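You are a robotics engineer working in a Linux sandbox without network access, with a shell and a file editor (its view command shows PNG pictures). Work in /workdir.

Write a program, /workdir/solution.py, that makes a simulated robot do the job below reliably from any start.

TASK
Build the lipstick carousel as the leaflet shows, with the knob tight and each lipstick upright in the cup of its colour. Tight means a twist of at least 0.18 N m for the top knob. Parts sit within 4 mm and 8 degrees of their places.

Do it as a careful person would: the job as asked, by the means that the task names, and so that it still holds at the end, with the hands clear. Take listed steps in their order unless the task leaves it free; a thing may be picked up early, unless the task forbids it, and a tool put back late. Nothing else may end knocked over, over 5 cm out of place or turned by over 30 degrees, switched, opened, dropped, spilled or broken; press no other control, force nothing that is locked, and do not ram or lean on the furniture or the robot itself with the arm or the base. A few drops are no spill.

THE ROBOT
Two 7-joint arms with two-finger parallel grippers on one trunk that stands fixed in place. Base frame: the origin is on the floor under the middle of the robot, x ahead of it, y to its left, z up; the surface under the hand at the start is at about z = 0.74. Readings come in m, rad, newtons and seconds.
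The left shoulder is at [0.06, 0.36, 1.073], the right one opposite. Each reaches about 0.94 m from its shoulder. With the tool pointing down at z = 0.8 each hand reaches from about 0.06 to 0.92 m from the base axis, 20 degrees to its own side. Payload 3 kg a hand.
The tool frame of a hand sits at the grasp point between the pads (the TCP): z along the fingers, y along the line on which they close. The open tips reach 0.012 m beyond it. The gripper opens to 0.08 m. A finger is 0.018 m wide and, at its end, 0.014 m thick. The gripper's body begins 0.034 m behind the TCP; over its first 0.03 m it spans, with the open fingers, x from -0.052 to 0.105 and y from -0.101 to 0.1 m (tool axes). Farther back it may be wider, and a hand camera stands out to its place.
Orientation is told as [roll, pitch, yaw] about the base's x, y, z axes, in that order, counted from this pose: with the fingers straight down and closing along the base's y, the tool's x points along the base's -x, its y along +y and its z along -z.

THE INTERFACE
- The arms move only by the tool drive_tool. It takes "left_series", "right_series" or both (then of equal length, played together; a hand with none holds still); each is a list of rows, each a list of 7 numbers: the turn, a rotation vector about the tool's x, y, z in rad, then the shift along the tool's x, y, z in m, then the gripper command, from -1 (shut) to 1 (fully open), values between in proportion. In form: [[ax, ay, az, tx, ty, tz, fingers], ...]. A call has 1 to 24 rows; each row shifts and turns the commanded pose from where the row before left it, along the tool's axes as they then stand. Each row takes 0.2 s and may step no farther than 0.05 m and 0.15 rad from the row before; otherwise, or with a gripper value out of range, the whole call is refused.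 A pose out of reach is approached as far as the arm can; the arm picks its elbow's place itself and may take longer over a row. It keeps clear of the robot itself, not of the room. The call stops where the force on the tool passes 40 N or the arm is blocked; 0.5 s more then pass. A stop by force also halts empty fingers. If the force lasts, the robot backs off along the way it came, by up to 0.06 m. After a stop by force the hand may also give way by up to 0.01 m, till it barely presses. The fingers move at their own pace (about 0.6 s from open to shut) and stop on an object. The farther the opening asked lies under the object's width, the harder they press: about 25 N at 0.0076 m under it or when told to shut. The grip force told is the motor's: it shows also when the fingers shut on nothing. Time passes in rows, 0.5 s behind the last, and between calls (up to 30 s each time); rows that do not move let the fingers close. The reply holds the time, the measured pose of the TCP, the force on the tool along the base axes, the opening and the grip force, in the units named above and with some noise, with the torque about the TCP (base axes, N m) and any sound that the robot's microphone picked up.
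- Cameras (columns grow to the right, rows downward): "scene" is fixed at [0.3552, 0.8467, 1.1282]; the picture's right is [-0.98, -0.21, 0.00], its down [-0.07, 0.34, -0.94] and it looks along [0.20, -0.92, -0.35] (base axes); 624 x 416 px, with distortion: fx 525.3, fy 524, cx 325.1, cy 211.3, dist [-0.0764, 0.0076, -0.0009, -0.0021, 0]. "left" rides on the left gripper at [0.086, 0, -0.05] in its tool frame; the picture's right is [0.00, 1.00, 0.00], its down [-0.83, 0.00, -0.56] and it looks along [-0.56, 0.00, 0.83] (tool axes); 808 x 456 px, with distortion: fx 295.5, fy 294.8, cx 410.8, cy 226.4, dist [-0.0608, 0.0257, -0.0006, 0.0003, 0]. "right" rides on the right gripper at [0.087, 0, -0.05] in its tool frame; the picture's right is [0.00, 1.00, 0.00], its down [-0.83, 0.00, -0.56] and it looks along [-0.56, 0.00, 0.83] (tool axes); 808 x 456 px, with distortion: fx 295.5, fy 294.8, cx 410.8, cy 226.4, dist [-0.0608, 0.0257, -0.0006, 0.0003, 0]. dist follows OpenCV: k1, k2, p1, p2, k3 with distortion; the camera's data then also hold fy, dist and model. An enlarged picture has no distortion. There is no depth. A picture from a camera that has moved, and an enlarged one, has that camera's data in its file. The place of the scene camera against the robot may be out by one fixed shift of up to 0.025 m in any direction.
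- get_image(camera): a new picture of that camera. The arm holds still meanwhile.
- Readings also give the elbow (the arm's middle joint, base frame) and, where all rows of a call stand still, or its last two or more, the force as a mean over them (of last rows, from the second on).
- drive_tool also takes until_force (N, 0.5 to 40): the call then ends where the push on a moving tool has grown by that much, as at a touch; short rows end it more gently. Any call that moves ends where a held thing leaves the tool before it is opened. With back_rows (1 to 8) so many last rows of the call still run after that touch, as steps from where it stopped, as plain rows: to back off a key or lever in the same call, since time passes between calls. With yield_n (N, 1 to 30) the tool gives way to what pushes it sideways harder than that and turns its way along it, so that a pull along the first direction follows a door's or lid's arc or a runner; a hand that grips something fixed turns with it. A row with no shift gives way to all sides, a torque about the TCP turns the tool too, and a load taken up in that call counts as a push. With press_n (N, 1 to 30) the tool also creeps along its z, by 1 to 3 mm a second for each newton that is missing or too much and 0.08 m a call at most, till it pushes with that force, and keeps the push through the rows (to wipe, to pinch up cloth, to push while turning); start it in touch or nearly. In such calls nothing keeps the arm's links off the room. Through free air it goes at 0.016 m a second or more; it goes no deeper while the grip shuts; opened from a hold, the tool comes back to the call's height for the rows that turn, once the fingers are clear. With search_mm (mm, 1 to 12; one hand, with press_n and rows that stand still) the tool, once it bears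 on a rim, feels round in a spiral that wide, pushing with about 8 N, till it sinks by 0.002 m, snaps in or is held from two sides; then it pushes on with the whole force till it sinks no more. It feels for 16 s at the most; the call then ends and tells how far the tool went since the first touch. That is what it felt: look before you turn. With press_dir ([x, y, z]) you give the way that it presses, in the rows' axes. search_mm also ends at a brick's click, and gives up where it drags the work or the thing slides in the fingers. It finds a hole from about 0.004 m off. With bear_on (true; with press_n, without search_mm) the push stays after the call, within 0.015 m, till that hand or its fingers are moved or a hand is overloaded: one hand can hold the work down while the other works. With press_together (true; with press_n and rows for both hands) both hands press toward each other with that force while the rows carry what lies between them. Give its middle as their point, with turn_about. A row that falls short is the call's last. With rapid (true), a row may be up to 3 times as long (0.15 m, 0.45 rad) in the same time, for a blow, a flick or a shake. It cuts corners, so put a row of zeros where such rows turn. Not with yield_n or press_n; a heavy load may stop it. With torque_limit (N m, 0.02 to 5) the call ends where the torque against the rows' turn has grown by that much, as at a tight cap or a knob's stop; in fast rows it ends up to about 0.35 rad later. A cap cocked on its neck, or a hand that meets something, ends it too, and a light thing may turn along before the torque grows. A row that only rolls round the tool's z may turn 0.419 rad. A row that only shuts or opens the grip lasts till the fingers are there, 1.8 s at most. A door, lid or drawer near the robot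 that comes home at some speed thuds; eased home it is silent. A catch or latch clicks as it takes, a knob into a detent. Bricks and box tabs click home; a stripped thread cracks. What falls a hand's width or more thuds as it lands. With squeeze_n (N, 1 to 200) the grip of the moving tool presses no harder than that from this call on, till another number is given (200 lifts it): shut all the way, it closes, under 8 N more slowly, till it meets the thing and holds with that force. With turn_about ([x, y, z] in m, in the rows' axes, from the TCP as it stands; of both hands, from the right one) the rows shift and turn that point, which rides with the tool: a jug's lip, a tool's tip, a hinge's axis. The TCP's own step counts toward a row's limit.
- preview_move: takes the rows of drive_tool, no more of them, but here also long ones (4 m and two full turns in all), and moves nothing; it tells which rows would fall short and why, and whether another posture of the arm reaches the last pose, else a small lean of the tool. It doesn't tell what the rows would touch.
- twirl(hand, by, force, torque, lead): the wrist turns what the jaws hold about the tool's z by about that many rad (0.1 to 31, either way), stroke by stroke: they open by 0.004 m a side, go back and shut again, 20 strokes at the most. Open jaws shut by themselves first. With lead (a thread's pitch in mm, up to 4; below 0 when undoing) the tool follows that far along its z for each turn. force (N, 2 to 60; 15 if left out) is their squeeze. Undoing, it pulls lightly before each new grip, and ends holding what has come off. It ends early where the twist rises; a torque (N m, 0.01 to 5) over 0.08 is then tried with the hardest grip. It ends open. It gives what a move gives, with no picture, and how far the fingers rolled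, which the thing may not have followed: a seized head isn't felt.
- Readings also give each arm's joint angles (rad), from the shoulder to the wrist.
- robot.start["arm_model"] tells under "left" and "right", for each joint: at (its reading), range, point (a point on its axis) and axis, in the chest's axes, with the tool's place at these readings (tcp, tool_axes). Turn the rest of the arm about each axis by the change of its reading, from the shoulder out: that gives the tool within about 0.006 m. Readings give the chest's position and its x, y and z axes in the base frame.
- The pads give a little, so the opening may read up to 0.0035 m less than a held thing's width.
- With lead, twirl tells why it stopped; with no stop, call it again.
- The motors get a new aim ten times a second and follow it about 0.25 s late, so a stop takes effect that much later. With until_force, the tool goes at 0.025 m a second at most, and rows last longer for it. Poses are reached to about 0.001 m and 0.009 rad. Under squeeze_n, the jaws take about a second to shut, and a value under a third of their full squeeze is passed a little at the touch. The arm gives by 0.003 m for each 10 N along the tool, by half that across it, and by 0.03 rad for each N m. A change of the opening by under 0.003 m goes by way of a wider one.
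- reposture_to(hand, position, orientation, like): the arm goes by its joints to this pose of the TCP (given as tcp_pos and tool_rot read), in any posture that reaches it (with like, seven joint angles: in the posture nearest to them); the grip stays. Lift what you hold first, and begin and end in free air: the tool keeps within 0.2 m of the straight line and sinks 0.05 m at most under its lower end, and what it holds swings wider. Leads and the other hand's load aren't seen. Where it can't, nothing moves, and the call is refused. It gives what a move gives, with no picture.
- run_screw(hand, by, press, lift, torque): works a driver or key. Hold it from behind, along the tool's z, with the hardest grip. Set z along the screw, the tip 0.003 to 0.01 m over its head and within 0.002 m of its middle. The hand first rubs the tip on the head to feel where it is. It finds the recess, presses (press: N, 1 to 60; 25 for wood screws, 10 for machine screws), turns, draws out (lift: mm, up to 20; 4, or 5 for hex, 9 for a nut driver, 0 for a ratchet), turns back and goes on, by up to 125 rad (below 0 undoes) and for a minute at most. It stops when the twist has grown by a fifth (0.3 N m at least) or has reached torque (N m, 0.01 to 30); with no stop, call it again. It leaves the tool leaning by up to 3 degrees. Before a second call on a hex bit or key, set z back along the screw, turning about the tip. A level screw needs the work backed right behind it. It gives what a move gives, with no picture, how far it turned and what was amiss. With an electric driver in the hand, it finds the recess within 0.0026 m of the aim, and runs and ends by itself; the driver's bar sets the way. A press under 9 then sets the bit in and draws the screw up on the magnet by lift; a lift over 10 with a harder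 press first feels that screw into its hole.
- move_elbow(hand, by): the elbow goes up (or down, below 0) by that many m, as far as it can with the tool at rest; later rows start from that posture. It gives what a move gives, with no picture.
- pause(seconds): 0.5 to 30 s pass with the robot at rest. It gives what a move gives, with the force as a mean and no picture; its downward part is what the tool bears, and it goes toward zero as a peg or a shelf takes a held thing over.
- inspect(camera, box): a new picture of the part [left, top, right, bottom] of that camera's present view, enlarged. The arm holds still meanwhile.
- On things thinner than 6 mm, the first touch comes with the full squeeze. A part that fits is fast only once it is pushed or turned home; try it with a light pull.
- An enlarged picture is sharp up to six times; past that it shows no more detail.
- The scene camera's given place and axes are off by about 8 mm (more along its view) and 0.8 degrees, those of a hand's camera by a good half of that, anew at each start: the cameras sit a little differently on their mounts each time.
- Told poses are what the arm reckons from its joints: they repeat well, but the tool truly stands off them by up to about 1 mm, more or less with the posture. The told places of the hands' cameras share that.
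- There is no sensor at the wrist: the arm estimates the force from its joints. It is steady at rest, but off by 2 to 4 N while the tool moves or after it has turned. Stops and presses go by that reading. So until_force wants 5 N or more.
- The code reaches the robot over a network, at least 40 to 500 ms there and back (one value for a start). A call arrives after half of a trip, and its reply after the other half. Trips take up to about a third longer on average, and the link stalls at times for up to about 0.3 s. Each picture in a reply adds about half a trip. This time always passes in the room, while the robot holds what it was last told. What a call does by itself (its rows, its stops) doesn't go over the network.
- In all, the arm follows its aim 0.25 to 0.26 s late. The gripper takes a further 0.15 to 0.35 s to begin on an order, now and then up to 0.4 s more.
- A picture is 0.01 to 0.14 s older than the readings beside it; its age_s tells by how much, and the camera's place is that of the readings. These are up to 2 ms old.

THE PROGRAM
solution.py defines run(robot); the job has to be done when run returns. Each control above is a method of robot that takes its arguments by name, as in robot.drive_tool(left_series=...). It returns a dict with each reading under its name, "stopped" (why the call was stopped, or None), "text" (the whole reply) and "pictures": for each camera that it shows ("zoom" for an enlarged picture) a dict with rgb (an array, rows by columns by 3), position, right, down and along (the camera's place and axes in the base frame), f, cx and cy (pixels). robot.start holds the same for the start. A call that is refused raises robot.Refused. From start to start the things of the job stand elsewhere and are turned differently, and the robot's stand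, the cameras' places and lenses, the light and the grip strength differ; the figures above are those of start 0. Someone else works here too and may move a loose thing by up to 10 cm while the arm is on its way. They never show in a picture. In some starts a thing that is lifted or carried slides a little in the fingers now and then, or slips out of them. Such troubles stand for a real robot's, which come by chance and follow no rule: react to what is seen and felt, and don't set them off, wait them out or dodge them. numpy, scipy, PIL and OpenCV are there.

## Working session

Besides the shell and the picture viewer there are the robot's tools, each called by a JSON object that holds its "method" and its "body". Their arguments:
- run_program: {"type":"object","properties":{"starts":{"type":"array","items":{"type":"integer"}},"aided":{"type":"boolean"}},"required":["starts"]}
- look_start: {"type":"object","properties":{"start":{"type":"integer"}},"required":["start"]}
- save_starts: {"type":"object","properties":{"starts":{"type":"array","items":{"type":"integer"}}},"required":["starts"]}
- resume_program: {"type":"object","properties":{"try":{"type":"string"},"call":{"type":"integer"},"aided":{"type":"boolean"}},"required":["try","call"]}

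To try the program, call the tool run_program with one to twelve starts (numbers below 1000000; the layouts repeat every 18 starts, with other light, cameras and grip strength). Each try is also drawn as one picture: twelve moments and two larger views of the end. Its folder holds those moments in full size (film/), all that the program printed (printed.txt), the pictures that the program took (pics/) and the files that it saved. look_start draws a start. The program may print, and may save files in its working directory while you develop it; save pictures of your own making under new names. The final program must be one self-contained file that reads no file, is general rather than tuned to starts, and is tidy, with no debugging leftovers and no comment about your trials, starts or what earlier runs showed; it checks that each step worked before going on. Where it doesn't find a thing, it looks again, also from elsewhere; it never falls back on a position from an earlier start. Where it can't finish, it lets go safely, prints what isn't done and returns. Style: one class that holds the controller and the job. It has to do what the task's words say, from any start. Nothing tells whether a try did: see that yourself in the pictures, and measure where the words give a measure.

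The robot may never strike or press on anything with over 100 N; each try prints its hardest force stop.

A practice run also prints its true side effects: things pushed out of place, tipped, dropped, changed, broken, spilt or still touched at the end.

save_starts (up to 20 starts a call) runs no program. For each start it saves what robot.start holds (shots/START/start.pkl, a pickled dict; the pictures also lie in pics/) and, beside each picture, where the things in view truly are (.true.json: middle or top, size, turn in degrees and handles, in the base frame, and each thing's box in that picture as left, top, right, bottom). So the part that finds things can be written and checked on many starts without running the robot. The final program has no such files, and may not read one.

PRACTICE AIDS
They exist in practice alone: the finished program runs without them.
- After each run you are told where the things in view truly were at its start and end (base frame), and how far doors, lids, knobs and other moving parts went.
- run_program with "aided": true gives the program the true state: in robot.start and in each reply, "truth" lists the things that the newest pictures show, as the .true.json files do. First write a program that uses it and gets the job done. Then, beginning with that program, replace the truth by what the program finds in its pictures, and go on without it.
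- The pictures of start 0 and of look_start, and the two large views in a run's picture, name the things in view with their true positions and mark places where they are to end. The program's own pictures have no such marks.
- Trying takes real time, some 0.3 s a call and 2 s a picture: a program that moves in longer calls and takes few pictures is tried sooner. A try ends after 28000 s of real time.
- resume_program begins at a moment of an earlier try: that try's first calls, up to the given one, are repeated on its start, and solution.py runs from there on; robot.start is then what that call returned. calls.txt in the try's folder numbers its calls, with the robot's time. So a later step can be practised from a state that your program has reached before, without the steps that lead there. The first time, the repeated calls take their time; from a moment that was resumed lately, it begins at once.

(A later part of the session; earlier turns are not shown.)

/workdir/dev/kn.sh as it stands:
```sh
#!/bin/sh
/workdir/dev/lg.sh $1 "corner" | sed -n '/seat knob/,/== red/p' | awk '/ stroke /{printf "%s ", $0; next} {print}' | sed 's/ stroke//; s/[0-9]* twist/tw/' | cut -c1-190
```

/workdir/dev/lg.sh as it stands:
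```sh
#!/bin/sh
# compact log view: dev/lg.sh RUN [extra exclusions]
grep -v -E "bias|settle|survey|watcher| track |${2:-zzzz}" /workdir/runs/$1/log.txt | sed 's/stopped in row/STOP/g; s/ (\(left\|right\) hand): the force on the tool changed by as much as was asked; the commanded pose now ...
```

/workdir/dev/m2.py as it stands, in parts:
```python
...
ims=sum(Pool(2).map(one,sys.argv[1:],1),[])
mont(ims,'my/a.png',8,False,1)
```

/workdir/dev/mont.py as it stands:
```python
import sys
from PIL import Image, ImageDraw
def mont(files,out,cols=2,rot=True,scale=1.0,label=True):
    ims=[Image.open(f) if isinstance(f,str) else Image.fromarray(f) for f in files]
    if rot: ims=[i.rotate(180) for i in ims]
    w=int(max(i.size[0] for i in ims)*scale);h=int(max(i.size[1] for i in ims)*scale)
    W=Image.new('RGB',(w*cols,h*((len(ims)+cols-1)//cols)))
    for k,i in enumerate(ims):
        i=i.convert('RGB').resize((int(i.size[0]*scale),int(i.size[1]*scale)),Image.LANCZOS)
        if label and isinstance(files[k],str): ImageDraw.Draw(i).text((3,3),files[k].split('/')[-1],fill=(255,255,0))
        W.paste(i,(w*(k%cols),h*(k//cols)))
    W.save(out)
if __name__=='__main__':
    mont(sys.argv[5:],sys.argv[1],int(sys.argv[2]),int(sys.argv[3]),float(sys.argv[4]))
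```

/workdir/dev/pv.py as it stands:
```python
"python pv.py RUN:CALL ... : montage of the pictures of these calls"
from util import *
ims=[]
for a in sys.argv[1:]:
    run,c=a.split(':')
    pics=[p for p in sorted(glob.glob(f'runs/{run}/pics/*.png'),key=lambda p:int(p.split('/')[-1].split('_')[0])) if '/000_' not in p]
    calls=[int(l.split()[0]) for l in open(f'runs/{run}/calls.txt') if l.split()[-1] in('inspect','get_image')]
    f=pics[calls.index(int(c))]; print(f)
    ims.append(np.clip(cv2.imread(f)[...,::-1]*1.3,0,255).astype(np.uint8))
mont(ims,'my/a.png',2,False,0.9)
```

{"method": "run_program", "body": {"starts": [199,200,201,202,204,205,210,211,212,213,214]}}

```text
start 199: the program ran to its end; ended at 1123 s after 491 calls; force stops 0; side effects: none; picture: runs/025_start199/film.png
truly, at the start (base frame, m): carousel base middle [0.493, 0.13, 0.822], turned -142.0 degrees; divider middle [0.493, -0.28, 0.766], turned -90.0 degrees; divider middle [0.531, -0.28, 0.766], turned -90.0 degrees; divider middle [0.569, -0.28, 0.766], turned -90.0 degrees; divider middle [0.607, -0.28, 0.766], turned -90.0 degrees; new red lipstick middle [0.515, -0.377, 0.776], turned 51.0 degrees; new orange lipstick middle [0.663, -0.395, 0.776], turned -129.0 degrees; new beige lipstick middle [0.711, 0.003, 0.776], turned 69.0 degrees; new pink lipstick middle [0.741, -0.211, 0.776], turned -180.0 degrees; new purple lipstick middle [0.723, -0.131, 0.776], turned 126.0 degrees; new brown lipstick middle [0.56, -0.056, 0.776], turned 52.0 degrees; thrust bearing middle [0.646, -0.011, 0.744], turned 68.0 degrees; large pink turntable middle [0.556, 0.39, 0.768], turned -90.0 degrees; spacer sleeve middle [0.556, -0.007, 0.751], turned -44.0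 degrees; thrust bearing middle [0.826, 0.338, 0.744], turned 73.0 degrees; small cream turntable middle [0.533, -0.158, 0.766], turned -70.0 degrees
truly, at the end (base frame, m): carousel base middle [0.493, 0.131, 0.822], turned -144.0 degrees; divider middle [0.458, 0.102, 0.791], turned -140.0 degrees; divider middle [0.528, 0.161, 0.791], turned 40.0 degrees; divider middle [0.524, 0.095, 0.791], turned -50.0 degrees; divider middle [0.464, 0.166, 0.791], turned 131.0 degrees; new red lipstick middle [0.521, 0.101, 0.883], turned 106.0 degrees; new orange lipstick middle [0.534, 0.141, 0.883], turned -127.0 degrees; new beige lipstick middle [0.506, 0.174, 0.883], turned 121.0 degrees; new pink lipstick middle [0.464, 0.163, 0.883], turned 106.0 degrees; new purple lipstick middle [0.45, 0.123, 0.883], turned 113.0 degrees; new brown lipstick middle [0.479, 0.092, 0.883], turned 30.0 degrees; large pink turntable middle [0.493, 0.132, 0.789], turned 130.0 degrees; spacer sleeve middle [0.493, 0.132, 0.823], turned -118.0 degrees; small cream turntable middle [0.493, 0.132, 0.864], turned -48.0 degrees; black collar middle [0.493, 0.131, 0.891], turned 151.0 degrees; top knob middle [0.493, 0.131, 0.906], turned -19.0 degrees
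Setback: the knob is not where it was
The carousel is built; the knob took a twist of 0.43 N m.

start 200: the program ran to its end; ended at 1148 s after 506 calls; force stops 0; side effects: none; picture: runs/025_start200/film.png
truly, at the start (base frame, m): carousel base middle [0.468, 0.11, 0.822], turned 83.0 degrees; divider middle [0.393, -0.23, 0.766], turned -90.0 degrees; divider middle [0.431, -0.23, 0.766], turned -90.0 degrees; divider middle [0.469, -0.23, 0.766], turned -90.0 degrees; divider middle [0.507, -0.23, 0.766], turned -90.0 degrees; new red lipstick middle [0.32, -0.307, 0.776], turned 102.0 degrees; new orange lipstick middle [0.389, 0.24, 0.776], turned -22.0 degrees; new beige lipstick middle [0.542, -0.354, 0.776], turned -119.0 degrees; new pink lipstick middle [0.622, 0.012, 0.776], turned -98.0 degrees; new purple lipstick middle [0.617, 0.239, 0.776], turned 80.0 degrees; new brown lipstick middle [0.368, 0.035, 0.776], turned -108.0 degrees; thrust bearing middle [0.557, 0.254, 0.744], turned -99.0 degrees; large pink turntable middle [0.466, 0.428, 0.768], turned -92.0 degrees; spacer sleeve middle [0.327, 0.396, 0.751], turned -55.0 degrees; thrust bearing middle [0.364, 0.102, 0.744], turned 90.0 degrees; small cream turntable middle [0.468, -0.113, 0.766], turned -101.0 degrees
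truly, at the end (base frame, m): carousel base middle [0.469, 0.111, 0.822], turned 82.0 degrees; divider middle [0.505, 0.142, 0.791], turned 41.0 degrees; divider middle [0.44, 0.147, 0.791], turned 131.0 degrees; divider middle [0.435, 0.082, 0.791], turned -139.0 degrees; divider middle [0.501, 0.076, 0.791], turned -49.0 degrees; new red lipstick middle [0.439, 0.081, 0.883], turned 105.0 degrees; new orange lipstick middle [0.48, 0.069, 0.883], turned -13.0 degrees; new beige lipstick middle [0.51, 0.099, 0.883], turned -151.0 degrees; new pink lipstick middle [0.501, 0.141, 0.883], turned -58.0 degrees; new purple lipstick middle [0.459, 0.152, 0.883], turned 49.0 degrees; new brown lipstick middle [0.428, 0.123, 0.883], turned -109.0 degrees; large pink turntable middle [0.469, 0.112, 0.789], turned 131.0 degrees; spacer sleeve middle [0.469, 0.111, 0.823], turned -87.0 degrees; small cream turntable middle [0.47, 0.111, 0.864], turned -136.0 degrees; black collar middle [0.47, 0.111, 0.891], turned -28.0 degrees; top knob middle [0.469, 0.111, 0.906], turned 21.0 degrees
Setback: the fingers do not get down beside the bearing
The carousel is built; the knob took a twist of 0.42 N m.

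start 201: the program ran to its end; ended at 965 s after 454 calls; force stops 0; side effects: none; picture: runs/025_start201/film.png
truly, at the start (base frame, m): carousel base middle [0.638, 0.095, 0.822], turned 114.0 degrees; divider middle [0.543, -0.23, 0.766], turned -90.0 degrees; divider middle [0.581, -0.23, 0.766], turned -90.0 degrees; divider middle [0.619, -0.23, 0.766], turned -90.0 degrees; divider middle [0.657, -0.23, 0.766], turned -90.0 degrees; new red lipstick middle [0.796, -0.151, 0.776], turned -96.0 degrees; new orange lipstick middle [0.464, -0.05, 0.776], turned 55.0 degrees; new beige lipstick middle [0.656, -0.318, 0.776], turned 126.0 degrees; new pink lipstick middle [0.488, 0.085, 0.776], turned -13.0 degrees; new purple lipstick middle [0.819, -0.343, 0.776], turned -144.0 degrees; new brown lipstick middle [0.779, -0.076, 0.776], turned 0.0 degrees; thrust bearing middle [0.483, 0.228, 0.744], turned 151.0 degrees; large pink turntable middle [0.602, 0.431, 0.768], turned -89.0 degrees; spacer sleeve middle [0.789, 0.414, 0.751], turned -88.0 degrees; thrust bearing middle [0.491, 0.147, 0.744], turned -100.0 degrees; small cream turntable middle [0.638, -0.11, 0.766], turned -111.0 degrees
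truly, at the end (base frame, m): carousel base middle [0.639, 0.096, 0.822], turned 113.0 degrees; divider middle [0.608, 0.061, 0.791], turned -131.0 degrees; divider middle [0.674, 0.067, 0.791], turned -41.0 degrees; divider middle [0.603, 0.128, 0.791], turned 138.0 degrees; divider middle [0.67, 0.133, 0.791], turned 49.0 degrees; new red lipstick middle [0.609, 0.067, 0.883], turned -102.0 degrees; new orange lipstick middle [0.649, 0.055, 0.883], turned 100.0 degrees; new beige lipstick middle [0.68, 0.085, 0.883], turned 90.0 degrees; new pink lipstick middle [0.669, 0.127, 0.883], turned -84.0 degrees; new purple lipstick middle [0.628, 0.139, 0.883], turned -64.0 degrees; new brown lipstick middle [0.597, 0.108, 0.883], turned -17.0 degrees; large pink turntable middle [0.639, 0.097, 0.789], turned -41.0 degrees; spacer sleeve middle [0.639, 0.097, 0.823], turned -147.0 degrees; small cream turntable middle [0.639, 0.097, 0.864], turned -136.0 degrees; black collar middle [0.638, 0.096, 0.891], turned 130.0 degrees; top knob middle [0.639, 0.096, 0.906], turned 82.0 degrees
The carousel is built; the knob took a twist of 0.40 N m.

start 202: the program ran to its end; ended at 900 s after 456 calls; force stops 0; side effects: none; picture: runs/025_start202/film.png
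truly, at the start (base frame, m): carousel base middle [0.509, 0.062, 0.822], turned -98.0 degrees; divider middle [0.493, -0.28, 0.766], turned -90.0 degrees; divider middle [0.531, -0.28, 0.766], turned -90.0 degrees; divider middle [0.569, -0.28, 0.766], turned -90.0 degrees; divider middle [0.607, -0.28, 0.766], turned -90.0 degrees; new red lipstick middle [0.44, -0.396, 0.776], turned 156.0 degrees; new orange lipstick middle [0.683, 0.198, 0.776], turned -87.0 degrees; new beige lipstick middle [0.838, -0.342, 0.776], turned -39.0 degrees; new pink lipstick middle [0.82, -0.191, 0.776], turned 119.0 degrees; new purple lipstick middle [0.647, 0.134, 0.776], turned 99.0 degrees; new brown lipstick middle [0.599, -0.04, 0.776], turned 63.0 degrees; thrust bearing middle [0.831, 0.332, 0.744], turned -43.0 degrees; large pink turntable middle [0.581, 0.353, 0.768], turned 17.0 degrees; spacer sleeve middle [0.436, 0.294, 0.751], turned -173.0 degrees; thrust bearing middle [0.702, 0.131, 0.744], turned -10.0 degrees; small cream turntable middle [0.567, -0.166, 0.766], turned -95.0 degrees
truly, at the end (base frame, m): carousel base middle [0.508, 0.065, 0.822], turned -100.0 degrees; divider middle [0.474, 0.099, 0.791], turned 135.0 degrees; divider middle [0.476, 0.033, 0.791], turned -134.0 degrees; divider middle [0.541, 0.034, 0.791], turned -45.0 degrees; divider middle [0.541, 0.1, 0.791], turned 45.0 degrees; new red lipstick middle [0.477, 0.037, 0.883], turned 170.0 degrees; new orange lipstick middle [0.518, 0.023, 0.883], turned -80.0 degrees; new beige lipstick middle [0.548, 0.053, 0.883], turned -72.0 degrees; new pink lipstick middle [0.54, 0.095, 0.883], turned 147.0 degrees; new purple lipstick middle [0.498, 0.107, 0.883], turned 157.0 degrees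; new brown lipstick middle [0.466, 0.078, 0.883], turned 76.0 degrees; large pink turntable middle [0.508, 0.066, 0.789], turned 135.0 degrees; spacer sleeve middle [0.509, 0.065, 0.823], turned 134.0 degrees; small cream turntable middle [0.508, 0.065, 0.864], turned -137.0 degrees; black collar middle [0.508, 0.064, 0.891], turned 112.0 degrees; top knob middle [0.508, 0.065, 0.906], turned 172.0 degrees
The carousel is built; the knob took a twist of 0.41 N m.

start 204: the program ran to its end; ended at 1015 s after 483 calls; force stops 0; side effects: none; picture: runs/025_start204/film.png
truly, at the start (base frame, m): carousel base middle [0.602, -0.045, 0.822], turned -13.0 degrees; divider middle [0.435, -0.473, 0.766], turned -84.0 degrees; divider middle [0.473, -0.469, 0.766], turned -84.0 degrees; divider middle [0.511, -0.465, 0.766], turned -84.0 degrees; divider middle [0.549, -0.46, 0.766], turned -84.0 degrees; new red lipstick middle [0.557, -0.312, 0.781], turned 180.0 degrees; new orange lipstick middle [0.546, -0.192, 0.776], turned 78.0 degrees; new beige lipstick middle [0.728, -0.41, 0.776], turned 28.0 degrees; new pink lipstick middle [0.579, -0.15, 0.776], turned -140.0 degrees; new purple lipstick middle [0.75, -0.361, 0.776], turned 112.0 degrees; new brown lipstick middle [0.68, -0.184, 0.776], turned -43.0 degrees; thrust bearing middle [0.366, 0.118, 0.744], turned -36.0 degrees; large pink turntable middle [0.505, 0.23, 0.768], turned -90.0 degrees; spacer sleeve middle [0.39, 0.036, 0.751], turned 133.0 degrees; thrust bearing middle [0.45, -0.118, 0.744], turned -123.0 degrees; small cream turntable middle [0.462, -0.347, 0.766], turned -64.0 degrees
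truly, at the end (base frame, m): carousel base middle [0.603, -0.044, 0.822], turned -12.0 degrees; divider middle [0.568, -0.074, 0.791], turned -140.0 degrees; divider middle [0.634, -0.081, 0.791], turned -49.0 degrees; divider middle [0.638, -0.015, 0.791], turned -140.0 degrees; divider middle [0.574, -0.01, 0.791], turned 131.0 degrees; new red lipstick middle [0.632, -0.074, 0.883], turned -126.0 degrees; new orange lipstick middle [0.644, -0.033, 0.883], turned 58.0 degrees; new beige lipstick middle [0.614, -0.003, 0.883], turned 88.0 degrees; new pink lipstick middle [0.572, -0.014, 0.883], turned 160.0 degrees; new purple lipstick middle [0.561, -0.055, 0.883], turned 68.0 degrees; new brown lipstick middle [0.592, -0.085, 0.883], turned 28.0 degrees; thrust bearing middle [0.603, -0.045, 0.762], turned -69.0 degrees; large pink turntable middle [0.603, -0.044, 0.789], turned -140.0 degrees; spacer sleeve middle [0.603, -0.044, 0.823], turned 156.0 degrees; thrust bearing middle [0.603, -0.044, 0.839], turned -147.0 degrees; small cream turntable middle [0.603, -0.044, 0.864], turned -45.0 degrees
Setback: the bearing does not sit in the fingers
Setback: the bearing does not sit in the fingers
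The carousel is built; the knob took a twist of 0.54 N m.

start 205: the program ran to its end; ended at 1046 s after 525 calls; force stops 0; side effects: none; picture: runs/025_start205/film.png
truly, at the start (base frame, m): carousel base middle [0.545, 0.076, 0.822], turned 67.0 degrees; divider middle [0.45, -0.237, 0.766], turned -86.0 degrees; divider middle [0.488, -0.235, 0.766], turned -86.0 degrees; divider middle [0.526, -0.232, 0.766], turned -86.0 degrees; divider middle [0.564, -0.23, 0.766], turned -86.0 degrees; new red lipstick middle [0.605, -0.264, 0.781], turned 94.0 degrees; new orange lipstick middle [0.535, -0.344, 0.776], turned -78.0 degrees; new beige lipstick middle [0.612, -0.353, 0.776], turned -117.0 degrees; new pink lipstick middle [0.434, 0.085, 0.776], turned -97.0 degrees; new purple lipstick middle [0.66, 0.088, 0.776], turned 160.0 degrees; new brown lipstick middle [0.748, -0.181, 0.776], turned -33.0 degrees; thrust bearing middle [0.371, 0.372, 0.744], turned 152.0 degrees; large pink turntable middle [0.505, 0.43, 0.768], turned -90.0 degrees; spacer sleeve middle [0.673, 0.291, 0.751], turned -173.0 degrees; thrust bearing middle [0.385, 0.178, 0.744], turned -8.0 degrees; small cream turntable middle [0.481, -0.128, 0.766], turned -83.0 degrees
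truly, at the end (base frame, m): carousel base middle [0.545, 0.077, 0.822], turned 66.0 degrees; divider middle [0.579, 0.048, 0.791], turned -41.0 degrees; divider middle [0.514, 0.042, 0.791], turned 49.0 degrees; divider middle [0.508, 0.108, 0.791], turned -41.0 degrees; divider middle [0.575, 0.114, 0.791], turned -131.0 degrees; new red lipstick middle [0.513, 0.048, 0.883], turned 93.0 degrees; new orange lipstick middle [0.555, 0.036, 0.883], turned 0.0 degrees; new beige lipstick middle [0.586, 0.065, 0.883], turned -147.0 degrees; new pink lipstick middle [0.576, 0.107, 0.883], turned -33.0 degrees; new purple lipstick middle [0.534, 0.118, 0.883], turned -112.0 degrees; new brown lipstick middle [0.503, 0.089, 0.883], turned -55.0 degrees; large pink turntable middle [0.545, 0.077, 0.789], turned 49.0 degrees; spacer sleeve middle [0.545, 0.077, 0.823], turned 140.0 degrees; small cream turntable middle [0.545, 0.077, 0.864], turned -136.0 degrees; black collar middle [0.544, 0.077, 0.891], turned 164.0 degrees; top knob middle [0.545, 0.077, 0.906], turned 131.0 degrees
Setback: the large turntable does not sit in the fingers
The carousel is built; the knob took a twist of 0.33 N m.

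start 210: the program ran to its end; ended at 921 s after 459 calls; force stops 0; side effects: none; picture: runs/025_start210/film.png
truly, at the start (base frame, m): carousel base middle [0.577, 0.017, 0.822], turned -130.0 degrees; divider middle [0.493, -0.33, 0.766], turned -90.0 degrees; divider middle [0.531, -0.33, 0.766], turned -90.0 degrees; divider middle [0.569, -0.33, 0.766], turned -90.0 degrees; divider middle [0.607, -0.33, 0.766], turned -90.0 degrees; new red lipstick middle [0.638, -0.236, 0.781], turned -166.0 degrees; new orange lipstick middle [0.421, -0.201, 0.776], turned -48.0 degrees; new beige lipstick middle [0.48, -0.105, 0.776], turned 80.0 degrees; new pink lipstick middle [0.706, -0.062, 0.776], turned 39.0 degrees; new purple lipstick middle [0.445, 0.022, 0.776], turned -69.0 degrees; new brown lipstick middle [0.493, -0.412, 0.776], turned -28.0 degrees; thrust bearing middle [0.712, 0.084, 0.744], turned -119.0 degrees; large pink turntable middle [0.583, 0.335, 0.768], turned -90.0 degrees; spacer sleeve middle [0.603, 0.136, 0.751], turned -130.0 degrees; thrust bearing middle [0.425, 0.15, 0.744], turned -137.0 degrees; small cream turntable middle [0.533, -0.208, 0.766], turned -70.0 degrees
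truly, at the end (base frame, m): carousel base middle [0.579, 0.017, 0.822], turned -133.0 degrees; divider middle [0.612, -0.014, 0.791], turned -44.0 degrees; divider middle [0.611, 0.051, 0.791], turned 46.0 degrees; divider middle [0.545, 0.051, 0.791], turned 136.0 degrees; divider middle [0.546, -0.015, 0.791], turned -134.0 degrees; new red lipstick middle [0.546, -0.011, 0.883], turned -169.0 degrees; new orange lipstick middle [0.587, -0.024, 0.883], turned 4.0 degrees; new beige lipstick middle [0.62, 0.004, 0.883], turned 16.0 degrees; new pink lipstick middle [0.611, 0.046, 0.883], turned 95.0 degrees; new purple lipstick middle [0.57, 0.059, 0.883], turned -83.0 degrees; new brown lipstick middle [0.538, 0.031, 0.883], turned -32.0 degrees; large pink turntable middle [0.579, 0.018, 0.789], turned -44.0 degrees; spacer sleeve middle [0.578, 0.017, 0.823], turned -102.0 degrees; small cream turntable middle [0.579, 0.018, 0.864], turned -139.0 degrees; black collar middle [0.579, 0.017, 0.891], turned 136.0 degrees; top knob middle [0.579, 0.017, 0.906], turned 26.0 degrees
The carousel is built; the knob took a twist of 0.37 N m.

start 211: the program ran to its end; ended at 1046 s after 525 calls; force stops 0; side effects: none; picture: runs/025_start211/film.png
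truly, at the start (base frame, m): carousel base middle [0.672, 0.044, 0.822], turned -83.0 degrees; divider middle [0.543, -0.28, 0.766], turned -90.0 degrees; divider middle [0.581, -0.28, 0.766], turned -90.0 degrees; divider middle [0.619, -0.28, 0.766], turned -90.0 degrees; divider middle [0.657, -0.28, 0.766], turned -90.0 degrees; new red lipstick middle [0.738, -0.405, 0.776], turned 117.0 degrees; new orange lipstick middle [0.513, 0.157, 0.776], turned 23.0 degrees; new beige lipstick middle [0.771, -0.055, 0.776], turned -136.0 degrees; new pink lipstick middle [0.66, -0.414, 0.776], turned -99.0 degrees; new purple lipstick middle [0.682, -0.168, 0.781], turned 45.0 degrees; new brown lipstick middle [0.542, -0.042, 0.776], turned -121.0 degrees; thrust bearing middle [0.802, 0.522, 0.744], turned -45.0 degrees; large pink turntable middle [0.615, 0.375, 0.768], turned -90.0 degrees; spacer sleeve middle [0.751, 0.205, 0.751], turned -110.0 degrees; thrust bearing middle [0.523, 0.077, 0.744], turned 35.0 degrees; small cream turntable middle [0.583, -0.158, 0.766], turned -70.0 degrees
truly, at the end (base frame, m): carousel base middle [0.672, 0.044, 0.822], turned -84.0 degrees; divider middle [0.637, 0.076, 0.791], turned 138.0 degrees; divider middle [0.704, 0.08, 0.791], turned 48.0 degrees; divider middle [0.706, 0.014, 0.791], turned -42.0 degrees; divider middle [0.64, 0.01, 0.791], turned -132.0 degrees; new red lipstick middle [0.64, 0.014, 0.883], turned 132.0 degrees; new orange lipstick middle [0.682, 0.003, 0.883], turned 38.0 degrees; new beige lipstick middle [0.713, 0.033, 0.883], turned -116.0 degrees; new pink lipstick middle [0.703, 0.075, 0.883], turned -74.0 degrees; new purple lipstick middle [0.661, 0.086, 0.883], turned 110.0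 degrees; new brown lipstick middle [0.63, 0.057, 0.883], turned -162.0 degrees; large pink turntable middle [0.672, 0.045, 0.789], turned -42.0 degrees; spacer sleeve middle [0.672, 0.045, 0.823], turned -120.0 degrees; small cream turntable middle [0.672, 0.045, 0.864], turned -136.0 degrees; black collar middle [0.672, 0.045, 0.891], turned 105.0 degrees; top knob middle [0.672, 0.044, 0.906], turned -91.0 degrees
Setback: the fingers do not get down beside the washer
Setback: the washer does not sit in the fingers
Setback: the washer is not where it was
The carousel is built; the knob took a twist of 0.31 N m.

start 212: the program ran to its end; ended at 946 s after 453 calls; force stops 0; side effects: none; picture: runs/025_start212/film.png
truly, at the start (base frame, m): carousel base middle [0.651, 0.04, 0.822], turned 169.0 degrees; divider middle [0.543, -0.33, 0.766], turned -90.0 degrees; divider middle [0.581, -0.33, 0.766], turned -90.0 degrees; divider middle [0.619, -0.33, 0.766], turned -90.0 degrees; divider middle [0.657, -0.33, 0.766], turned -90.0 degrees; new red lipstick middle [0.771, 0.044, 0.776], turned 125.0 degrees; new orange lipstick middle [0.539, -0.054, 0.776], turned -59.0 degrees; new beige lipstick middle [0.826, -0.233, 0.776], turned 42.0 degrees; new pink lipstick middle [0.681, -0.422, 0.776], turned -166.0 degrees; new purple lipstick middle [0.462, -0.109, 0.776], turned -63.0 degrees; new brown lipstick middle [0.646, -0.085, 0.776], turned -121.0 degrees; thrust bearing middle [0.501, 0.013, 0.744], turned 28.0 degrees; large pink turntable middle [0.599, 0.348, 0.768], turned -90.0 degrees; spacer sleeve middle [0.52, 0.102, 0.751], turned -84.0 degrees; thrust bearing middle [0.843, 0.308, 0.744], turned 55.0 degrees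; small cream turntable middle [0.583, -0.208, 0.766], turned -70.0 degrees
truly, at the end (base frame, m): carousel base middle [0.651, 0.04, 0.822], turned 169.0 degrees; divider middle [0.685, 0.01, 0.791], turned -41.0 degrees; divider middle [0.619, 0.005, 0.791], turned -131.0 degrees; divider middle [0.682, 0.076, 0.791], turned 48.0 degrees; divider middle [0.615, 0.072, 0.791], turned 138.0 degrees; new red lipstick middle [0.682, 0.01, 0.883], turned -151.0 degrees; new orange lipstick middle [0.692, 0.052, 0.883], turned -93.0 degrees; new beige lipstick middle [0.661, 0.081, 0.883], turned 93.0 degrees; new pink lipstick middle [0.619, 0.07, 0.883], turned 140.0 degrees; new purple lipstick middle [0.61, 0.028, 0.883], turned -92.0 degrees; new brown lipstick middle [0.64, -0.001, 0.883], turned -154.0 degrees; large pink turntable middle [0.65, 0.04, 0.789], turned -42.0 degrees; spacer sleeve middle [0.65, 0.04, 0.823], turned -85.0 degrees; small cream turntable middle [0.65, 0.04, 0.864], turned -44.0 degrees; black collar middle [0.65, 0.04, 0.891], turned 3.0 degrees; top knob middle [0.651, 0.04, 0.906], turned 75.0 degrees
The carousel is built; the knob took a twist of 0.33 N m.

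start 213: the program ran to its end; ended at 945 s after 474 calls; force stops 0; side effects: none; picture: runs/025_start213/film.png
truly, at the start (base frame, m): carousel base middle [0.292, -0.098, 0.822], turned -106.0 degrees; divider middle [0.343, -0.38, 0.766], turned -90.0 degrees; divider middle [0.381, -0.38, 0.766], turned -90.0 degrees; divider middle [0.419, -0.38, 0.766], turned -90.0 degrees; divider middle [0.457, -0.38, 0.766], turned -90.0 degrees; new red lipstick middle [0.288, -0.398, 0.776], turned 72.0 degrees; new orange lipstick middle [0.524, -0.113, 0.776], turned 162.0 degrees; new beige lipstick middle [0.481, -0.135, 0.776], turned 107.0 degrees; new pink lipstick middle [0.436, -0.16, 0.776], turned 110.0 degrees; new purple lipstick middle [0.622, -0.409, 0.776], turned 154.0 degrees; new brown lipstick middle [0.281, -0.49, 0.776], turned 88.0 degrees; thrust bearing middle [0.297, 0.086, 0.744], turned 67.0 degrees; large pink turntable middle [0.422, 0.302, 0.768], turned -87.0 degrees; spacer sleeve middle [0.671, 0.194, 0.751], turned 177.0 degrees; thrust bearing middle [0.531, 0.015, 0.744], turned 136.0 degrees; small cream turntable middle [0.378, -0.49, 0.761], turned 6.0 degrees
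truly, at the end (base frame, m): carousel base middle [0.293, -0.097, 0.822], turned -106.0 degrees; divider middle [0.261, -0.061, 0.791], turned -49.0 degrees; divider middle [0.258, -0.126, 0.791], turned 42.0 degrees; divider middle [0.328, -0.065, 0.791], turned -138.0 degrees; divider middle [0.323, -0.13, 0.791], turned 132.0 degrees; new red lipstick middle [0.322, -0.065, 0.883], turned 109.0 degrees; new orange lipstick middle [0.281, -0.056, 0.883], turned -136.0 degrees; new beige lipstick middle [0.25, -0.088, 0.883], turned 47.0 degrees; new pink lipstick middle [0.263, -0.128, 0.883], turned 68.0 degrees; new purple lipstick middle [0.305, -0.137, 0.883], turned -120.0 degrees; new brown lipstick middle [0.335, -0.107, 0.883], turned 125.0 degrees; thrust bearing middle [0.293, -0.096, 0.762], turned 40.0 degrees; large pink turntable middle [0.293, -0.096, 0.789], turned -48.0 degrees; spacer sleeve middle [0.292, -0.096, 0.823], turned -135.0 degrees; thrust bearing middle [0.292, -0.096, 0.839], turned 111.0 degrees; small cream turntable middle [0.293, -0.097, 0.864], turned 47.0 degrees
The carousel is built; the knob took a twist of 0.37 N m.

start 214: the program ran to its end; ended at 915 s after 480 calls; force stops 1, the hardest at 40 N; side effects: none; picture: runs/025_start214/film.png
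truly, at the start (base frame, m): carousel base middle [0.595, 0.022, 0.822], turned 36.0 degrees; divider middle [0.443, -0.33, 0.766], turned -90.0 degrees; divider middle [0.481, -0.33, 0.766], turned -90.0 degrees; divider middle [0.519, -0.33, 0.766], turned -90.0 degrees; divider middle [0.557, -0.33, 0.766], turned -90.0 degrees; new red lipstick middle [0.488, -0.188, 0.781], turned 145.0 degrees; new orange lipstick middle [0.491, -0.268, 0.781], turned 73.0 degrees; new beige lipstick middle [0.699, -0.445, 0.776], turned -6.0 degrees; new pink lipstick middle [0.374, -0.241, 0.776], turned -91.0 degrees; new purple lipstick middle [0.374, -0.332, 0.776], turned -89.0 degrees; new brown lipstick middle [0.586, -0.154, 0.781], turned -17.0 degrees; thrust bearing middle [0.44, 0.018, 0.744], turned -60.0 degrees; large pink turntable middle [0.505, 0.33, 0.768], turned -90.0 degrees; spacer sleeve middle [0.638, 0.272, 0.756], turned -120.0 degrees; thrust bearing middle [0.456, 0.149, 0.744], turned 35.0 degrees; small cream turntable middle [0.552, -0.477, 0.761], turned 170.0 degrees
truly, at the end (base frame, m): carousel base middle [0.596, 0.022, 0.822], turned 36.0 degrees; divider middle [0.63, -0.007, 0.791], turned -41.0 degrees; divider middle [0.627, 0.058, 0.791], turned 49.0 degrees; divider middle [0.565, -0.012, 0.791], turned -131.0 degrees; divider middle [0.56, 0.054, 0.791], turned 139.0 degrees; new red lipstick middle [0.564, 0.053, 0.883], turned -174.0 degrees; new orange lipstick middle [0.554, 0.011, 0.883], turned 64.0 degrees; new beige lipstick middle [0.585, -0.019, 0.883], turned 55.0 degrees; new pink lipstick middle [0.626, -0.007, 0.883], turned -171.0 degrees; new purple lipstick middle [0.637, 0.035, 0.883], turned -104.0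 degrees; new brown lipstick middle [0.606, 0.064, 0.883], turned -6.0 degrees; large pink turntable middle [0.595, 0.023, 0.789], turned -41.0 degrees; spacer sleeve middle [0.596, 0.023, 0.823], turned -169.0 degrees; small cream turntable middle [0.596, 0.023, 0.864], turned 136.0 degrees; black collar middle [0.595, 0.023, 0.891], turned 25.0 degrees; top knob middle [0.596, 0.022, 0.906], turned 0.0 degrees
Setback: the small turntable does not sit in the fingers
The carousel is built; the knob took a twist of 0.52 N m.
```

```bash
cd /workdir; cp -r src dev/src_v5; for d in runs/025_*; do r=$(basename $d); echo "$r: $(grep -m1 ' held ' $d/log.txt | sed 's/.*\] //' | cut -d' ' -f2) N: $(grep ' twist ' $d/log.txt | awk '{printf "%.2f ", $3}')"; done; echo; sh dev/lg.sh 025_start214 corner | grep -B7 -A12 -E "40 N|SETBACK" | cut -c1-190; echo; sh dev/lg.sh 025_start211 "corner|seat|elbow" | sed -n '/== washer/,/== knob/p' | cut -c1-170; echo;  sh dev/lg.sh 025_start204 "corner|seat|elbow" | grep -B6 -A3 SETBACK | cut -c1-170; sh dev/lg.sh 025_start205 "corner|seat|elbow" | grep -B6 -A3 SETBACK | cut -c1-170
```

```text
025_start199: 22.2 N: -0.00 -0.00 0.00 -0.00 -0.00 -0.00 -0.00 -0.00 -0.00 0.07 0.02 0.03 -0.13 -0.02 0.16 0.18 0.43 
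025_start200: 29.2 N: -0.00 -0.00 -0.00 0.00 0.00 -0.00 -0.00 0.00 0.00 -0.06 0.06 -0.10 -0.08 0.13 -0.02 0.41 0.42 
025_start201: 32.7 N: -0.00 0.00 -0.00 0.00 -0.00 0.00 0.00 -0.00 -0.00 0.06 -0.02 -0.03 -0.09 -0.05 -0.02 0.29 0.40 
025_start202: 21.7 N: -0.00 -0.00 -0.00 0.00 0.00 -0.00 0.00 -0.00 -0.00 0.01 0.00 -0.03 0.02 0.11 0.02 -0.01 0.18 0.41 
025_start204: 42.1 N: 0.00 -0.00 0.00 0.00 -0.00 -0.00 -0.00 0.00 -0.00 0.00 -0.02 0.04 0.04 0.01 -0.03 0.03 0.18 0.54 
025_start205: 22.1 N: -0.00 0.00 -0.00 0.18 -0.00 0.00 0.18 0.00 0.00 0.05 0.03 -0.06 -0.02 0.05 0.07 -0.01 0.07 0.19 0.15 0.33 
025_start210: 29.5 N: 0.00 0.00 0.00 -0.00 0.00 0.00 -0.00 -0.00 -0.00 0.10 0.10 0.14 -0.03 -0.02 -0.08 0.37 0.26 
025_start211: 33.1 N: -0.00 -0.00 -0.00 -0.00 -0.00 0.00 0.00 -0.00 -0.00 0.04 0.07 0.11 0.04 -0.03 0.05 0.26 0.31 
025_start212: 26.6 N: 0.00 -0.00 -0.00 -0.00 -0.00 -0.00 -0.00 0.00 -0.00 0.00 -0.02 0.16 -0.03 0.10 0.00 0.26 0.33 
025_start213: 31 N: 0.00 0.00 0.00 -0.00 0.00 0.00 -0.00 0.00 0.00 -0.07 0.04 0.02 -0.04 0.04 -0.09 0.15 0.30 0.37 
025_start214: 31.1 N: 0.00 0.00 0.00 -0.00 -0.00 -0.00 0.00 -0.00 -0.00 -0.14 -0.13 -0.16 -0.03 -0.01 0.03 -0.14 0.36 0.52 

41 T 101.3 heard: thud
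44 seat [0.6052 0.0470 0.7716] [0.3 0. 0. ]
44 seat bearing [0.5948 0.0228 0.7577] 0.79/0.92/0.67 0.80/0.37/0.65
44 == large turntable 103.3 left 3.4 0.044 (0.3668 -0.6812) [ 0. 0. -9.8] 
47 pick large turntable [0.5055 0.3309 0.7446] 90.0 0.87/0.96/0.82
49 pick large turntable [0.5056 0.3308 0.7447] 90.0 0.87/0.96/0.82 0.84/0.94/0.75
51 lower [ 0.1 0.5 -0.3] None (-0.3 -0.9 -1.1)
52 T 121.8 STOP 1 (left hand): the force on the tool passed its limit at 40 N (the readings are from after the stop); the commanded pose is now the measured one
52 held [ 0. -0.2 40.9] 0.0301 31.1 (-0.6 -1.7 0.7)
56 in hand [0.5809 -0.0013 1.2115] [5.4 3.3 5.1]
56 load large turntable [0.5942 0.0235 0.9198] 45.0 0.59/0.89/0.65 0.60/0.85/0.57
56 error [ 0.2 0.9 -2.1] [-2.8 -9.6 -0.1]
62 lower [-0. -0.6 -0. ] None (-0.1 -1.1 -1.8)
66 seat [0.4600 0.4805 0.9816] [ 0.1 0.5 -11.1]
66 seat large turntable [0.5954 0.0233 0.7664] 44.4 0.61/0.97/0.76 0.63/0.90/0.79
66 == divider 144.8 right 2.3 0.018 (0.3059 -0.8328) [ 6. 0. 89.7] 
69 pick divider [0.4425 -0.3295 0.7452] 89.1 0.90/0.50/1.00
71 pick divider [0.4419 -0.3295 0.7451] 89.7 0.88/0.50/0.88 0.67/0.50/0.85
73 lower [ 0.4 -0. -0.1] None (-1.5 -0.1 -1.1)
74 held [-15.9 0.3 38.4] 0.0035 30.7 (-1.4 -0.1 -1.1)
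--
186 seat bearing [0.5957 0.0231 0.8345] 0.66/0.64/0.64 0.71/0.58/0.65
186 == small turntable 361.5 right 0.5 0.038 (0.4259 0.5547) [ 0. 0. -0.1] 
189 pick small turntable [0.5521 -0.4764 0.7400] 169.9 0.86/0.90/0.83
191 pick small turntable [0.5520 -0.4765 0.7399] 170.0 0.86/0.90/0.83 0.81/0.84/0.70
193 lower [0.3 0.2 0.3] None (1.8 0.7 -0.6)
194 held [ 0.2 -0.3 38.9] 0.024 30.8 (2.1 0.9 -0.4)
196 T 380.8 STOP 8 (right hand): the held thing left the tool; the commanded pose is now the measured one
197 SETBACK the small turntable does not sit in the fingers ((0.0801 [0.5944 0.4030 1.0324]) (0.0099 [0.5528 -0.4770 0.9674])) 382.1
203 carousel moved [-0.4 0. -0.6]
203 seat [-0.1 1.2 -0.6] [-0.3 0.3 8.3]
203 seat small turntable [0.5958 0.0220 0.8422] -134.5 -0.08/0.23/0.73 -0.05/0.30/0.72 -0.05/0.28/0.73
209 found small turntable [0.5537 -0.4731 0.7402] -167.4 0.78/0.94/0.81 0.79/0.92/0.82 0.78/0.87/0.82
209 == small turntable 400.9 right 0.6 0.038 (0.4273 -1.405) [ 0. 0. 112.6] 
212 pick small turntable [0.5530 -0.4729 0.7400] -167.4 0.86/0.85/0.83
214 pick small turntable [0.5530 -0.4730 0.7399] -167.4 0.86/0.85/0.83 0.81/0.81/0.70
216 lower [-0.1 -0.1 0. ] None (-0.3 1.3 0.1)
217 held [-0.1 -0.3 38.5] 0.024 30.8 (-0.3 1.2 0)
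221 in hand [ 0. 0.5 -0. ] [-3.4 -1.4 -0.2]
221 load small turntable [0.5947 0.0219 0.9246] 134.8 0.67/0.79/0.51 0.78/0.81/0.48
221 error [-1.2 1.4 2.8] [ 4.8 5.6 -3.5]

204 == washer 411 left 1.7 0.0436 (0.4255 -0.06196) [ 0. 0. -55.] 
207 pick washer [0.5465 0.2425 0.7453] 0.71/0.90/0.82
209 pick washer [0.5463 0.2425 0.7454] 0.71/0.85/0.82 0.73/0.90/0.81
211 lower [ 0.1 -0.1 3.5] None (-0.5 0.8 4.6)
211 SETBACK the fingers do not get down beside the washer ((0.0436 [0.5465 0.2423 0.7624]) (0.0796 [0.6725 -0.3353 1.0308])) 425.1
218 carousel moved [ 0.4 -0.1 0.4]
224 found washer [0.5460 0.2424 0.7448] 0.75/0.92/0.83 0.72/0.87/0.83 0.82/0.81/0.82
224 == washer 448.9 left 3.2 0.0436 (0.4256 0.4607) [ 0. 0. -85.] 
226 pick washer [0.5465 0.2421 0.7453] 0.69/0.88/0.82
228 pick washer [0.5464 0.2422 0.7455] 0.68/0.90/0.82 0.70/0.84/0.82
230 lower [-0.1 0.6 -0.8] None (0.3 -0.9 2)
231 held [-0.2 0.1 13.1] 0.0313 32.8 (0.4 -2.3 0.8)
234 SETBACK the washer does not sit in the fingers ((0.0101 [0.6733 0.0456 0.9368]) (0.0796 [0.6727 -0.3352 1.0307])) 474.7
241 carousel moved [-0.4 -0.2 0.1]
247 gone knob [0.7360 0.2603 0.7450] -0.08/0.41/0.48 -0.26/0.37/0.65 -0.12/0.38/0.71
247 found washer [0.5188 0.2568 0.7415] 0.00/0.50/0.00 0.00/0.50/0.00 0.78/0.87/0.83
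247 found knob MISSING
253 found knob [0.7231 0.2749 0.7444] 0.82/0.91/0.57 0.82/0.93/0.57 0.73/0.90/0.56
253 == washer 508.1 left 1.1 0.0436 (0.3978 -0.134) [ 0. 0. -50.] 
255 pick washer [0.5213 0.2468 0.7426] 0.73/0.92/0.82
257 pick washer [0.5209 0.2474 0.7438] 0.74/0.92/0.82 0.29/0.86/0.81
257 SETBACK the washer is not where it was ((0.0439 [0.5209 0.2467 0.7708]) (0.0796 [0.6727 -0.3353 1.0307])) 516.2
264 carousel moved [0.2 0. 0.5]
270 found washer [0.5186 0.2490 0.7469] 0.82/0.82/0.83 0.74/0.85/0.83 0.73/0.82/0.82
270 == washer 540.9 left 2.2 0.0436 (0.3978 0.7225) [ 0. 0. -100.] 
272 pick washer [0.5191 0.2486 0.7476] 0.70/0.87/0.81
274 pick washer [0.5192 0.2489 0.7482] 0.70/0.91/0.81 0.51/0.65/0.82
276 lower [ 0.1 0. -0.8] None (-0.2 0.1 3)
277 held [-0.1 -0.2 12.9] 0.0295 33.5 (0.4 0.3 2.7)
281 in hand [ 0.2 1.4 -0.6] [ 13.5 -29.3 -0. ]
281 load washer [0.6747 0.0440 0.9231] lean 2 0.43/0.77/0.68 0.40/0.60/0.61
281 error [-1.3 -1.2 0.4] [-13.6 30.3 -0.4]
286 T 569 STOP 3 force
286 lower [-0.3 0.1 17.8] STOP 3 force (0.8 0.2 0.5)
289 in hand [-0.4 1.3 0.2] [15.6 5.8 0. ]
289 load washer [0.6731 0.0438 0.9223] 0.41/0.77/0.69 0.42/0.82/0.61
289 error [-0.4 0.2 -0.6] [-17.2 -4.6 -0.7]
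291 lower [ 0.5 -0.3 0.5] None (1.1 0.5 2.1)
295 == knob 579.5 left 0.7 0.04 (0.5902 -0.4768) [ 0. 0. -25.] 

31 pick bearing [0.3655 0.1170 0.7404] 0.82/0.85/0.69 0.79/0.73/0.68
33 lower [0.4 0. 0.3] None (1.5 0.5 0.9)
34 held [ 0.4 -0.2 13.8] 0.0389 42.1 (0.9 0.6 0.2)
38 in hand [ 0.5 0.3 -0.4] [-4.8 7.8 -0. ]
38 load bearing [0.6007 -0.0456 0.9230] 0.63/0.67/0.53 0.74/0.57/0.45
38 error [-0.9 -0.2 0.9] [ 3.4 -6.2 1.7]
42 SETBACK the bearing does not sit in the fingers ((0.0218 [0.6010 -0.0471 0.8737]) (0.0799 [0.6009 -0.4257 1.0298])) 109.2
50 carousel moved [-0.6 0.1 -0.3]
50 == large turntable 126.2 left 3.5 0.044 (0.3833 0.6738) [ 0. 0. -100.1] 
53 pick large turntable [0.5044 0.2287 0.7453] 0.1 0.81/0.95/0.82
--
168 == bearing 371.2 right 3.6 0.0536 (0.3858 1.078) [ 0. 0. 15.] 
171 pick bearing [0.4491 -0.1186 0.7404] 0.83/0.81/0.69
173 pick bearing [0.4492 -0.1187 0.7402] 0.83/0.80/0.69 0.77/0.71/0.68
175 lower [-0.3 0.5 -0.2] None (-0.6 0.2 -0.5)
176 held [ 0. -0.2 13.4] 0.0396 42 (-0.5 -0.4 -0.7)
178 T 394.6 STOP 8 (right hand): the held thing left the tool; the commanded pose is now the measured one
179 SETBACK the bearing does not sit in the fingers ((0.0799 [0.6021 0.3352 1.0304]) (0.01 [0.4501 -0.1185 0.9415])) 396
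185 carousel moved [-0.9 -0. -0.6]
191 found bearing [0.4477 -0.1118 0.7406] 0.57/0.80/0.71 0.71/0.83/0.71 0.80/0.83/0.71
191 == bearing 418.1 right 4.4 0.0536 (0.3885 0.1331) [ 0. 0. 70.] 
44 T 110.2 heard: thud
47 == large turntable 112.3 left 3.4 0.044 (0.3714 -0.4521) [ 0. 0. -10.] 
49 pick large turntable [0.5054 0.4315 0.7452] 89.9 0.84/0.97/0.78
51 pick large turntable [0.5054 0.4314 0.7452] 89.9 0.83/0.97/0.78 0.79/0.95/0.72
53 lower [-0.3 -0.2 -0.5] None (-0.9 0.7 1.2)
54 held [-0.4 0.7 40.6] 0.0304 22.2 (-2.8 1.1 2.6)
56 SETBACK the large turntable does not sit in the fingers ((0.0099 [0.5054 0.4312 0.8159]) (0.08 [0.5425 -0.2980 1.0312])) 131.7
63 carousel moved [-0.3 -0.1 -1. ]
69 found large turntable [0.5051 0.4307 0.7448] 87.2 0.68/0.98/0.83 0.69/0.94/0.85 0.68/0.95/0.85
69 == large turntable 154.1 left 3.5 0.044 (0.3712 1.166) [ 0. 0. -102.8] 
```

```bash
cd /workdir/dev && cat > ends.py <<'E'
"python ends.py BATCH : the carousel in the last get_image pictures of each run"
from util import *
ims=[]
for d in sorted(glob.glob(f'runs/{sys.argv[1]}_*')):
    pics=[p for p in sorted(glob.glob(f'{d}/pics/*.png'),key=lambda p:int(p.split('/')[-1].split('_')[0]))]
    im=cv2.imread(pics[-2])[...,::-1]; im=cv2.resize(im[130:370,290:530][::-1,::-1],None,fx=1.55,fy=1.55,interpolation=cv2.INTER_CUBIC)
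    im=np.ascontiguousarray(np.clip(im*1.25,0,255).astype(np.uint8)); cv2.putText(im,d.split('start')[1],(4,18),0,.6,(255,255,0),2); ims.append(im)
mont(ims,'my/a.png',4,False,1)
E
python ends.py 025
```

```text
(no output)
```

View /workdir/my/a.png

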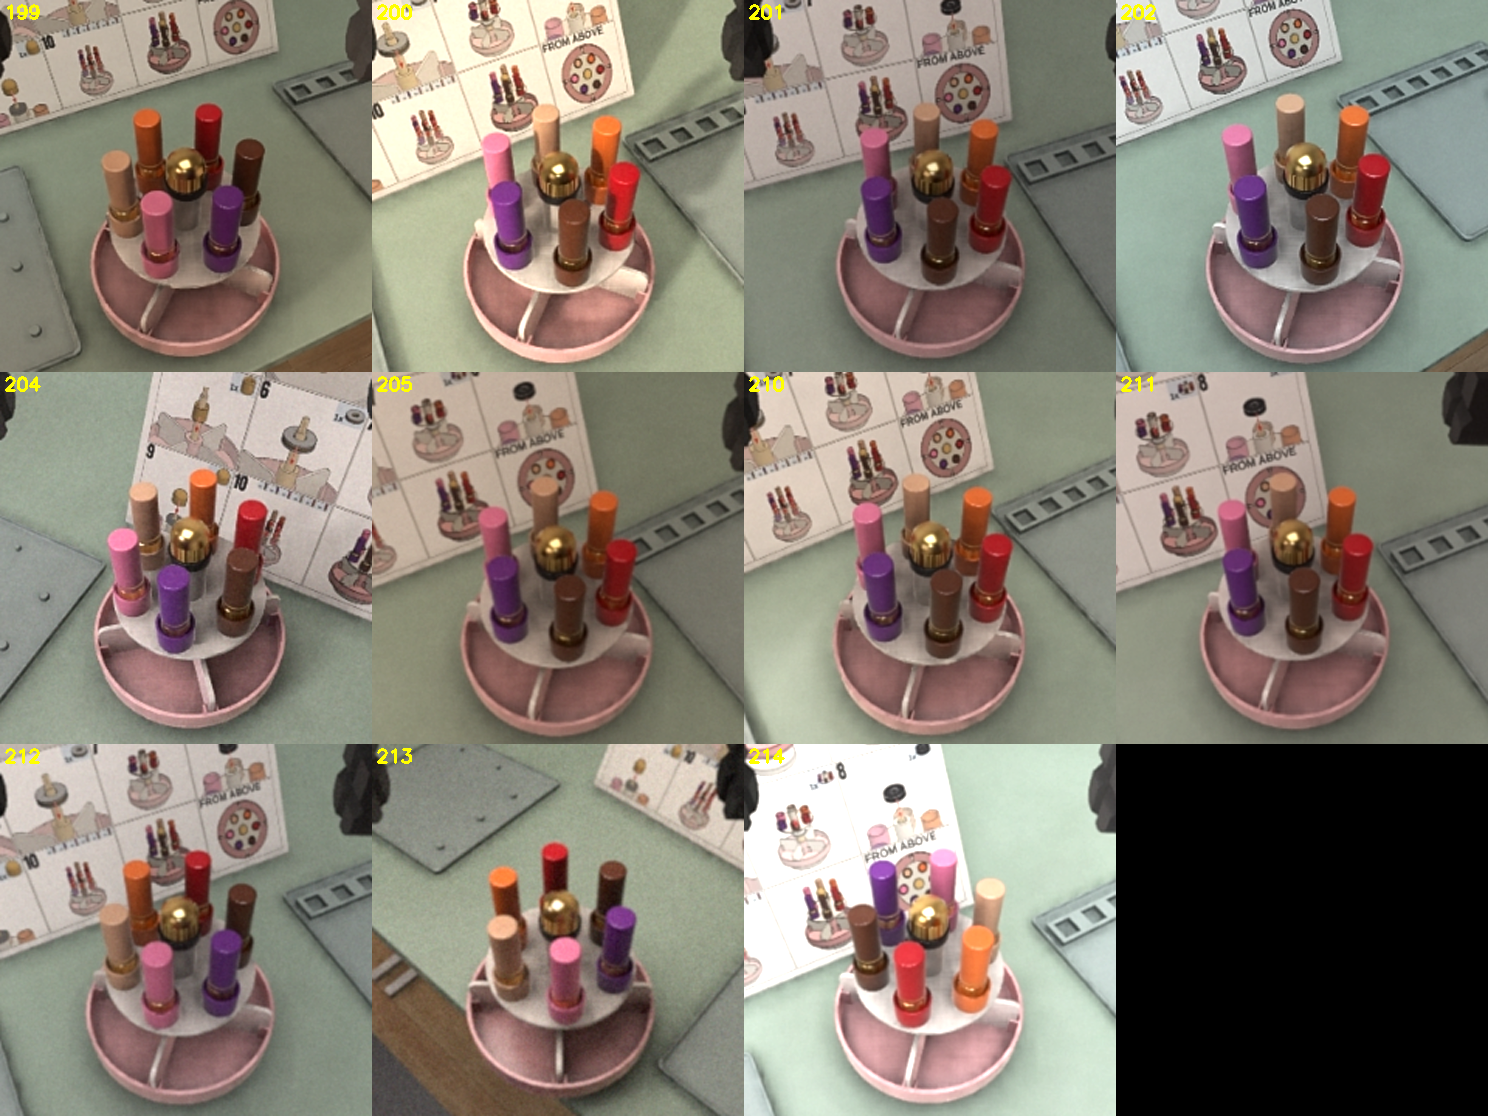

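```bash
cd /workdir && sh dev/kn.sh 025_start205 | grep -v -E "elbow|seat" | head -16; cd dev; python pv.py 025_start211:209 025_start211:228 025_start211:207 025_start211:255 025_start211:274 025_start214:49
```

```text
287 1.7 [0.5446 0.0770 0.9094] 0.0265 (-8.4 3.8 14.8) tw -0 565.6 0.903 
292 1.71 [0.5451 0.0770 0.9107] 0.0248 (-3.3 1.1 14.9) tw 0 578.7 0.9047 
297 1.7 [0.5441 0.0772 0.9081] 0.0265 (-3.5 -0.9 11.7) tw -0 592.5 0.9014 
302 T 600.6 STOP 15 torque
302 1.7 [0.5444 0.0775 0.9130] 0.0255 (-4 0.2 1.1) tw 0.18 605.6 0.913 
311 1.7 [0.5445 0.0771 0.9120] 0.0253 (-5 -1.3 12.2) tw -0 625.2 0.9058 
316 1.7 [0.5448 0.0772 0.9113] 0.0262 (-4.3 1.9 13.3) tw 0 638.3 0.9056 
321 T 645.2 STOP 15 torque
321 1.37 [0.5450 0.0775 0.9111] 0.0248 (-1.9 1 -1.1) tw 0.18 650 0.911 
330 1.7 [0.5448 0.0774 0.9105] 0.0248 (-2.2 -0.2 14) tw 0 668.5 0.9051 
335 1.7 [0.5444 0.0776 0.9091] 0.0262 (-5.5 -0.5 12.5) tw 0 681.9 0.9034 
340 -0.99 [0.5447 0.0777 0.9095] 0.0248 (0.7 0.9 14) tw 0.05 693.7 0.9013 
345 -1 [0.5450 0.0775 0.9094] 0.0248 (1 -0.3 13.4) tw 0.03 705.3 0.9015 
350 -1 [0.5446 0.0777 0.9106] 0.0248 (0.5 1.4 14.1) tw -0.06 717.4 0.9023 
355 -1 [0.5446 0.0777 0.9109] 0.0248 (1.9 -0.4 13.8) tw -0.02 728.5 0.9035 
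360 -1 [0.5450 0.0776 0.9104] 0.0248 (-1 -0.1 14) tw 0.05 740 0.9024 
runs/025_start211/pics/243_zoom.png
runs/025_start211/pics/264_zoom.png
runs/025_start211/pics/241_zoom.png
runs/025_start211/pics/293_zoom.png
runs/025_start211/pics/313_zoom.png
runs/025_start214/pics/062_zoom.png
```

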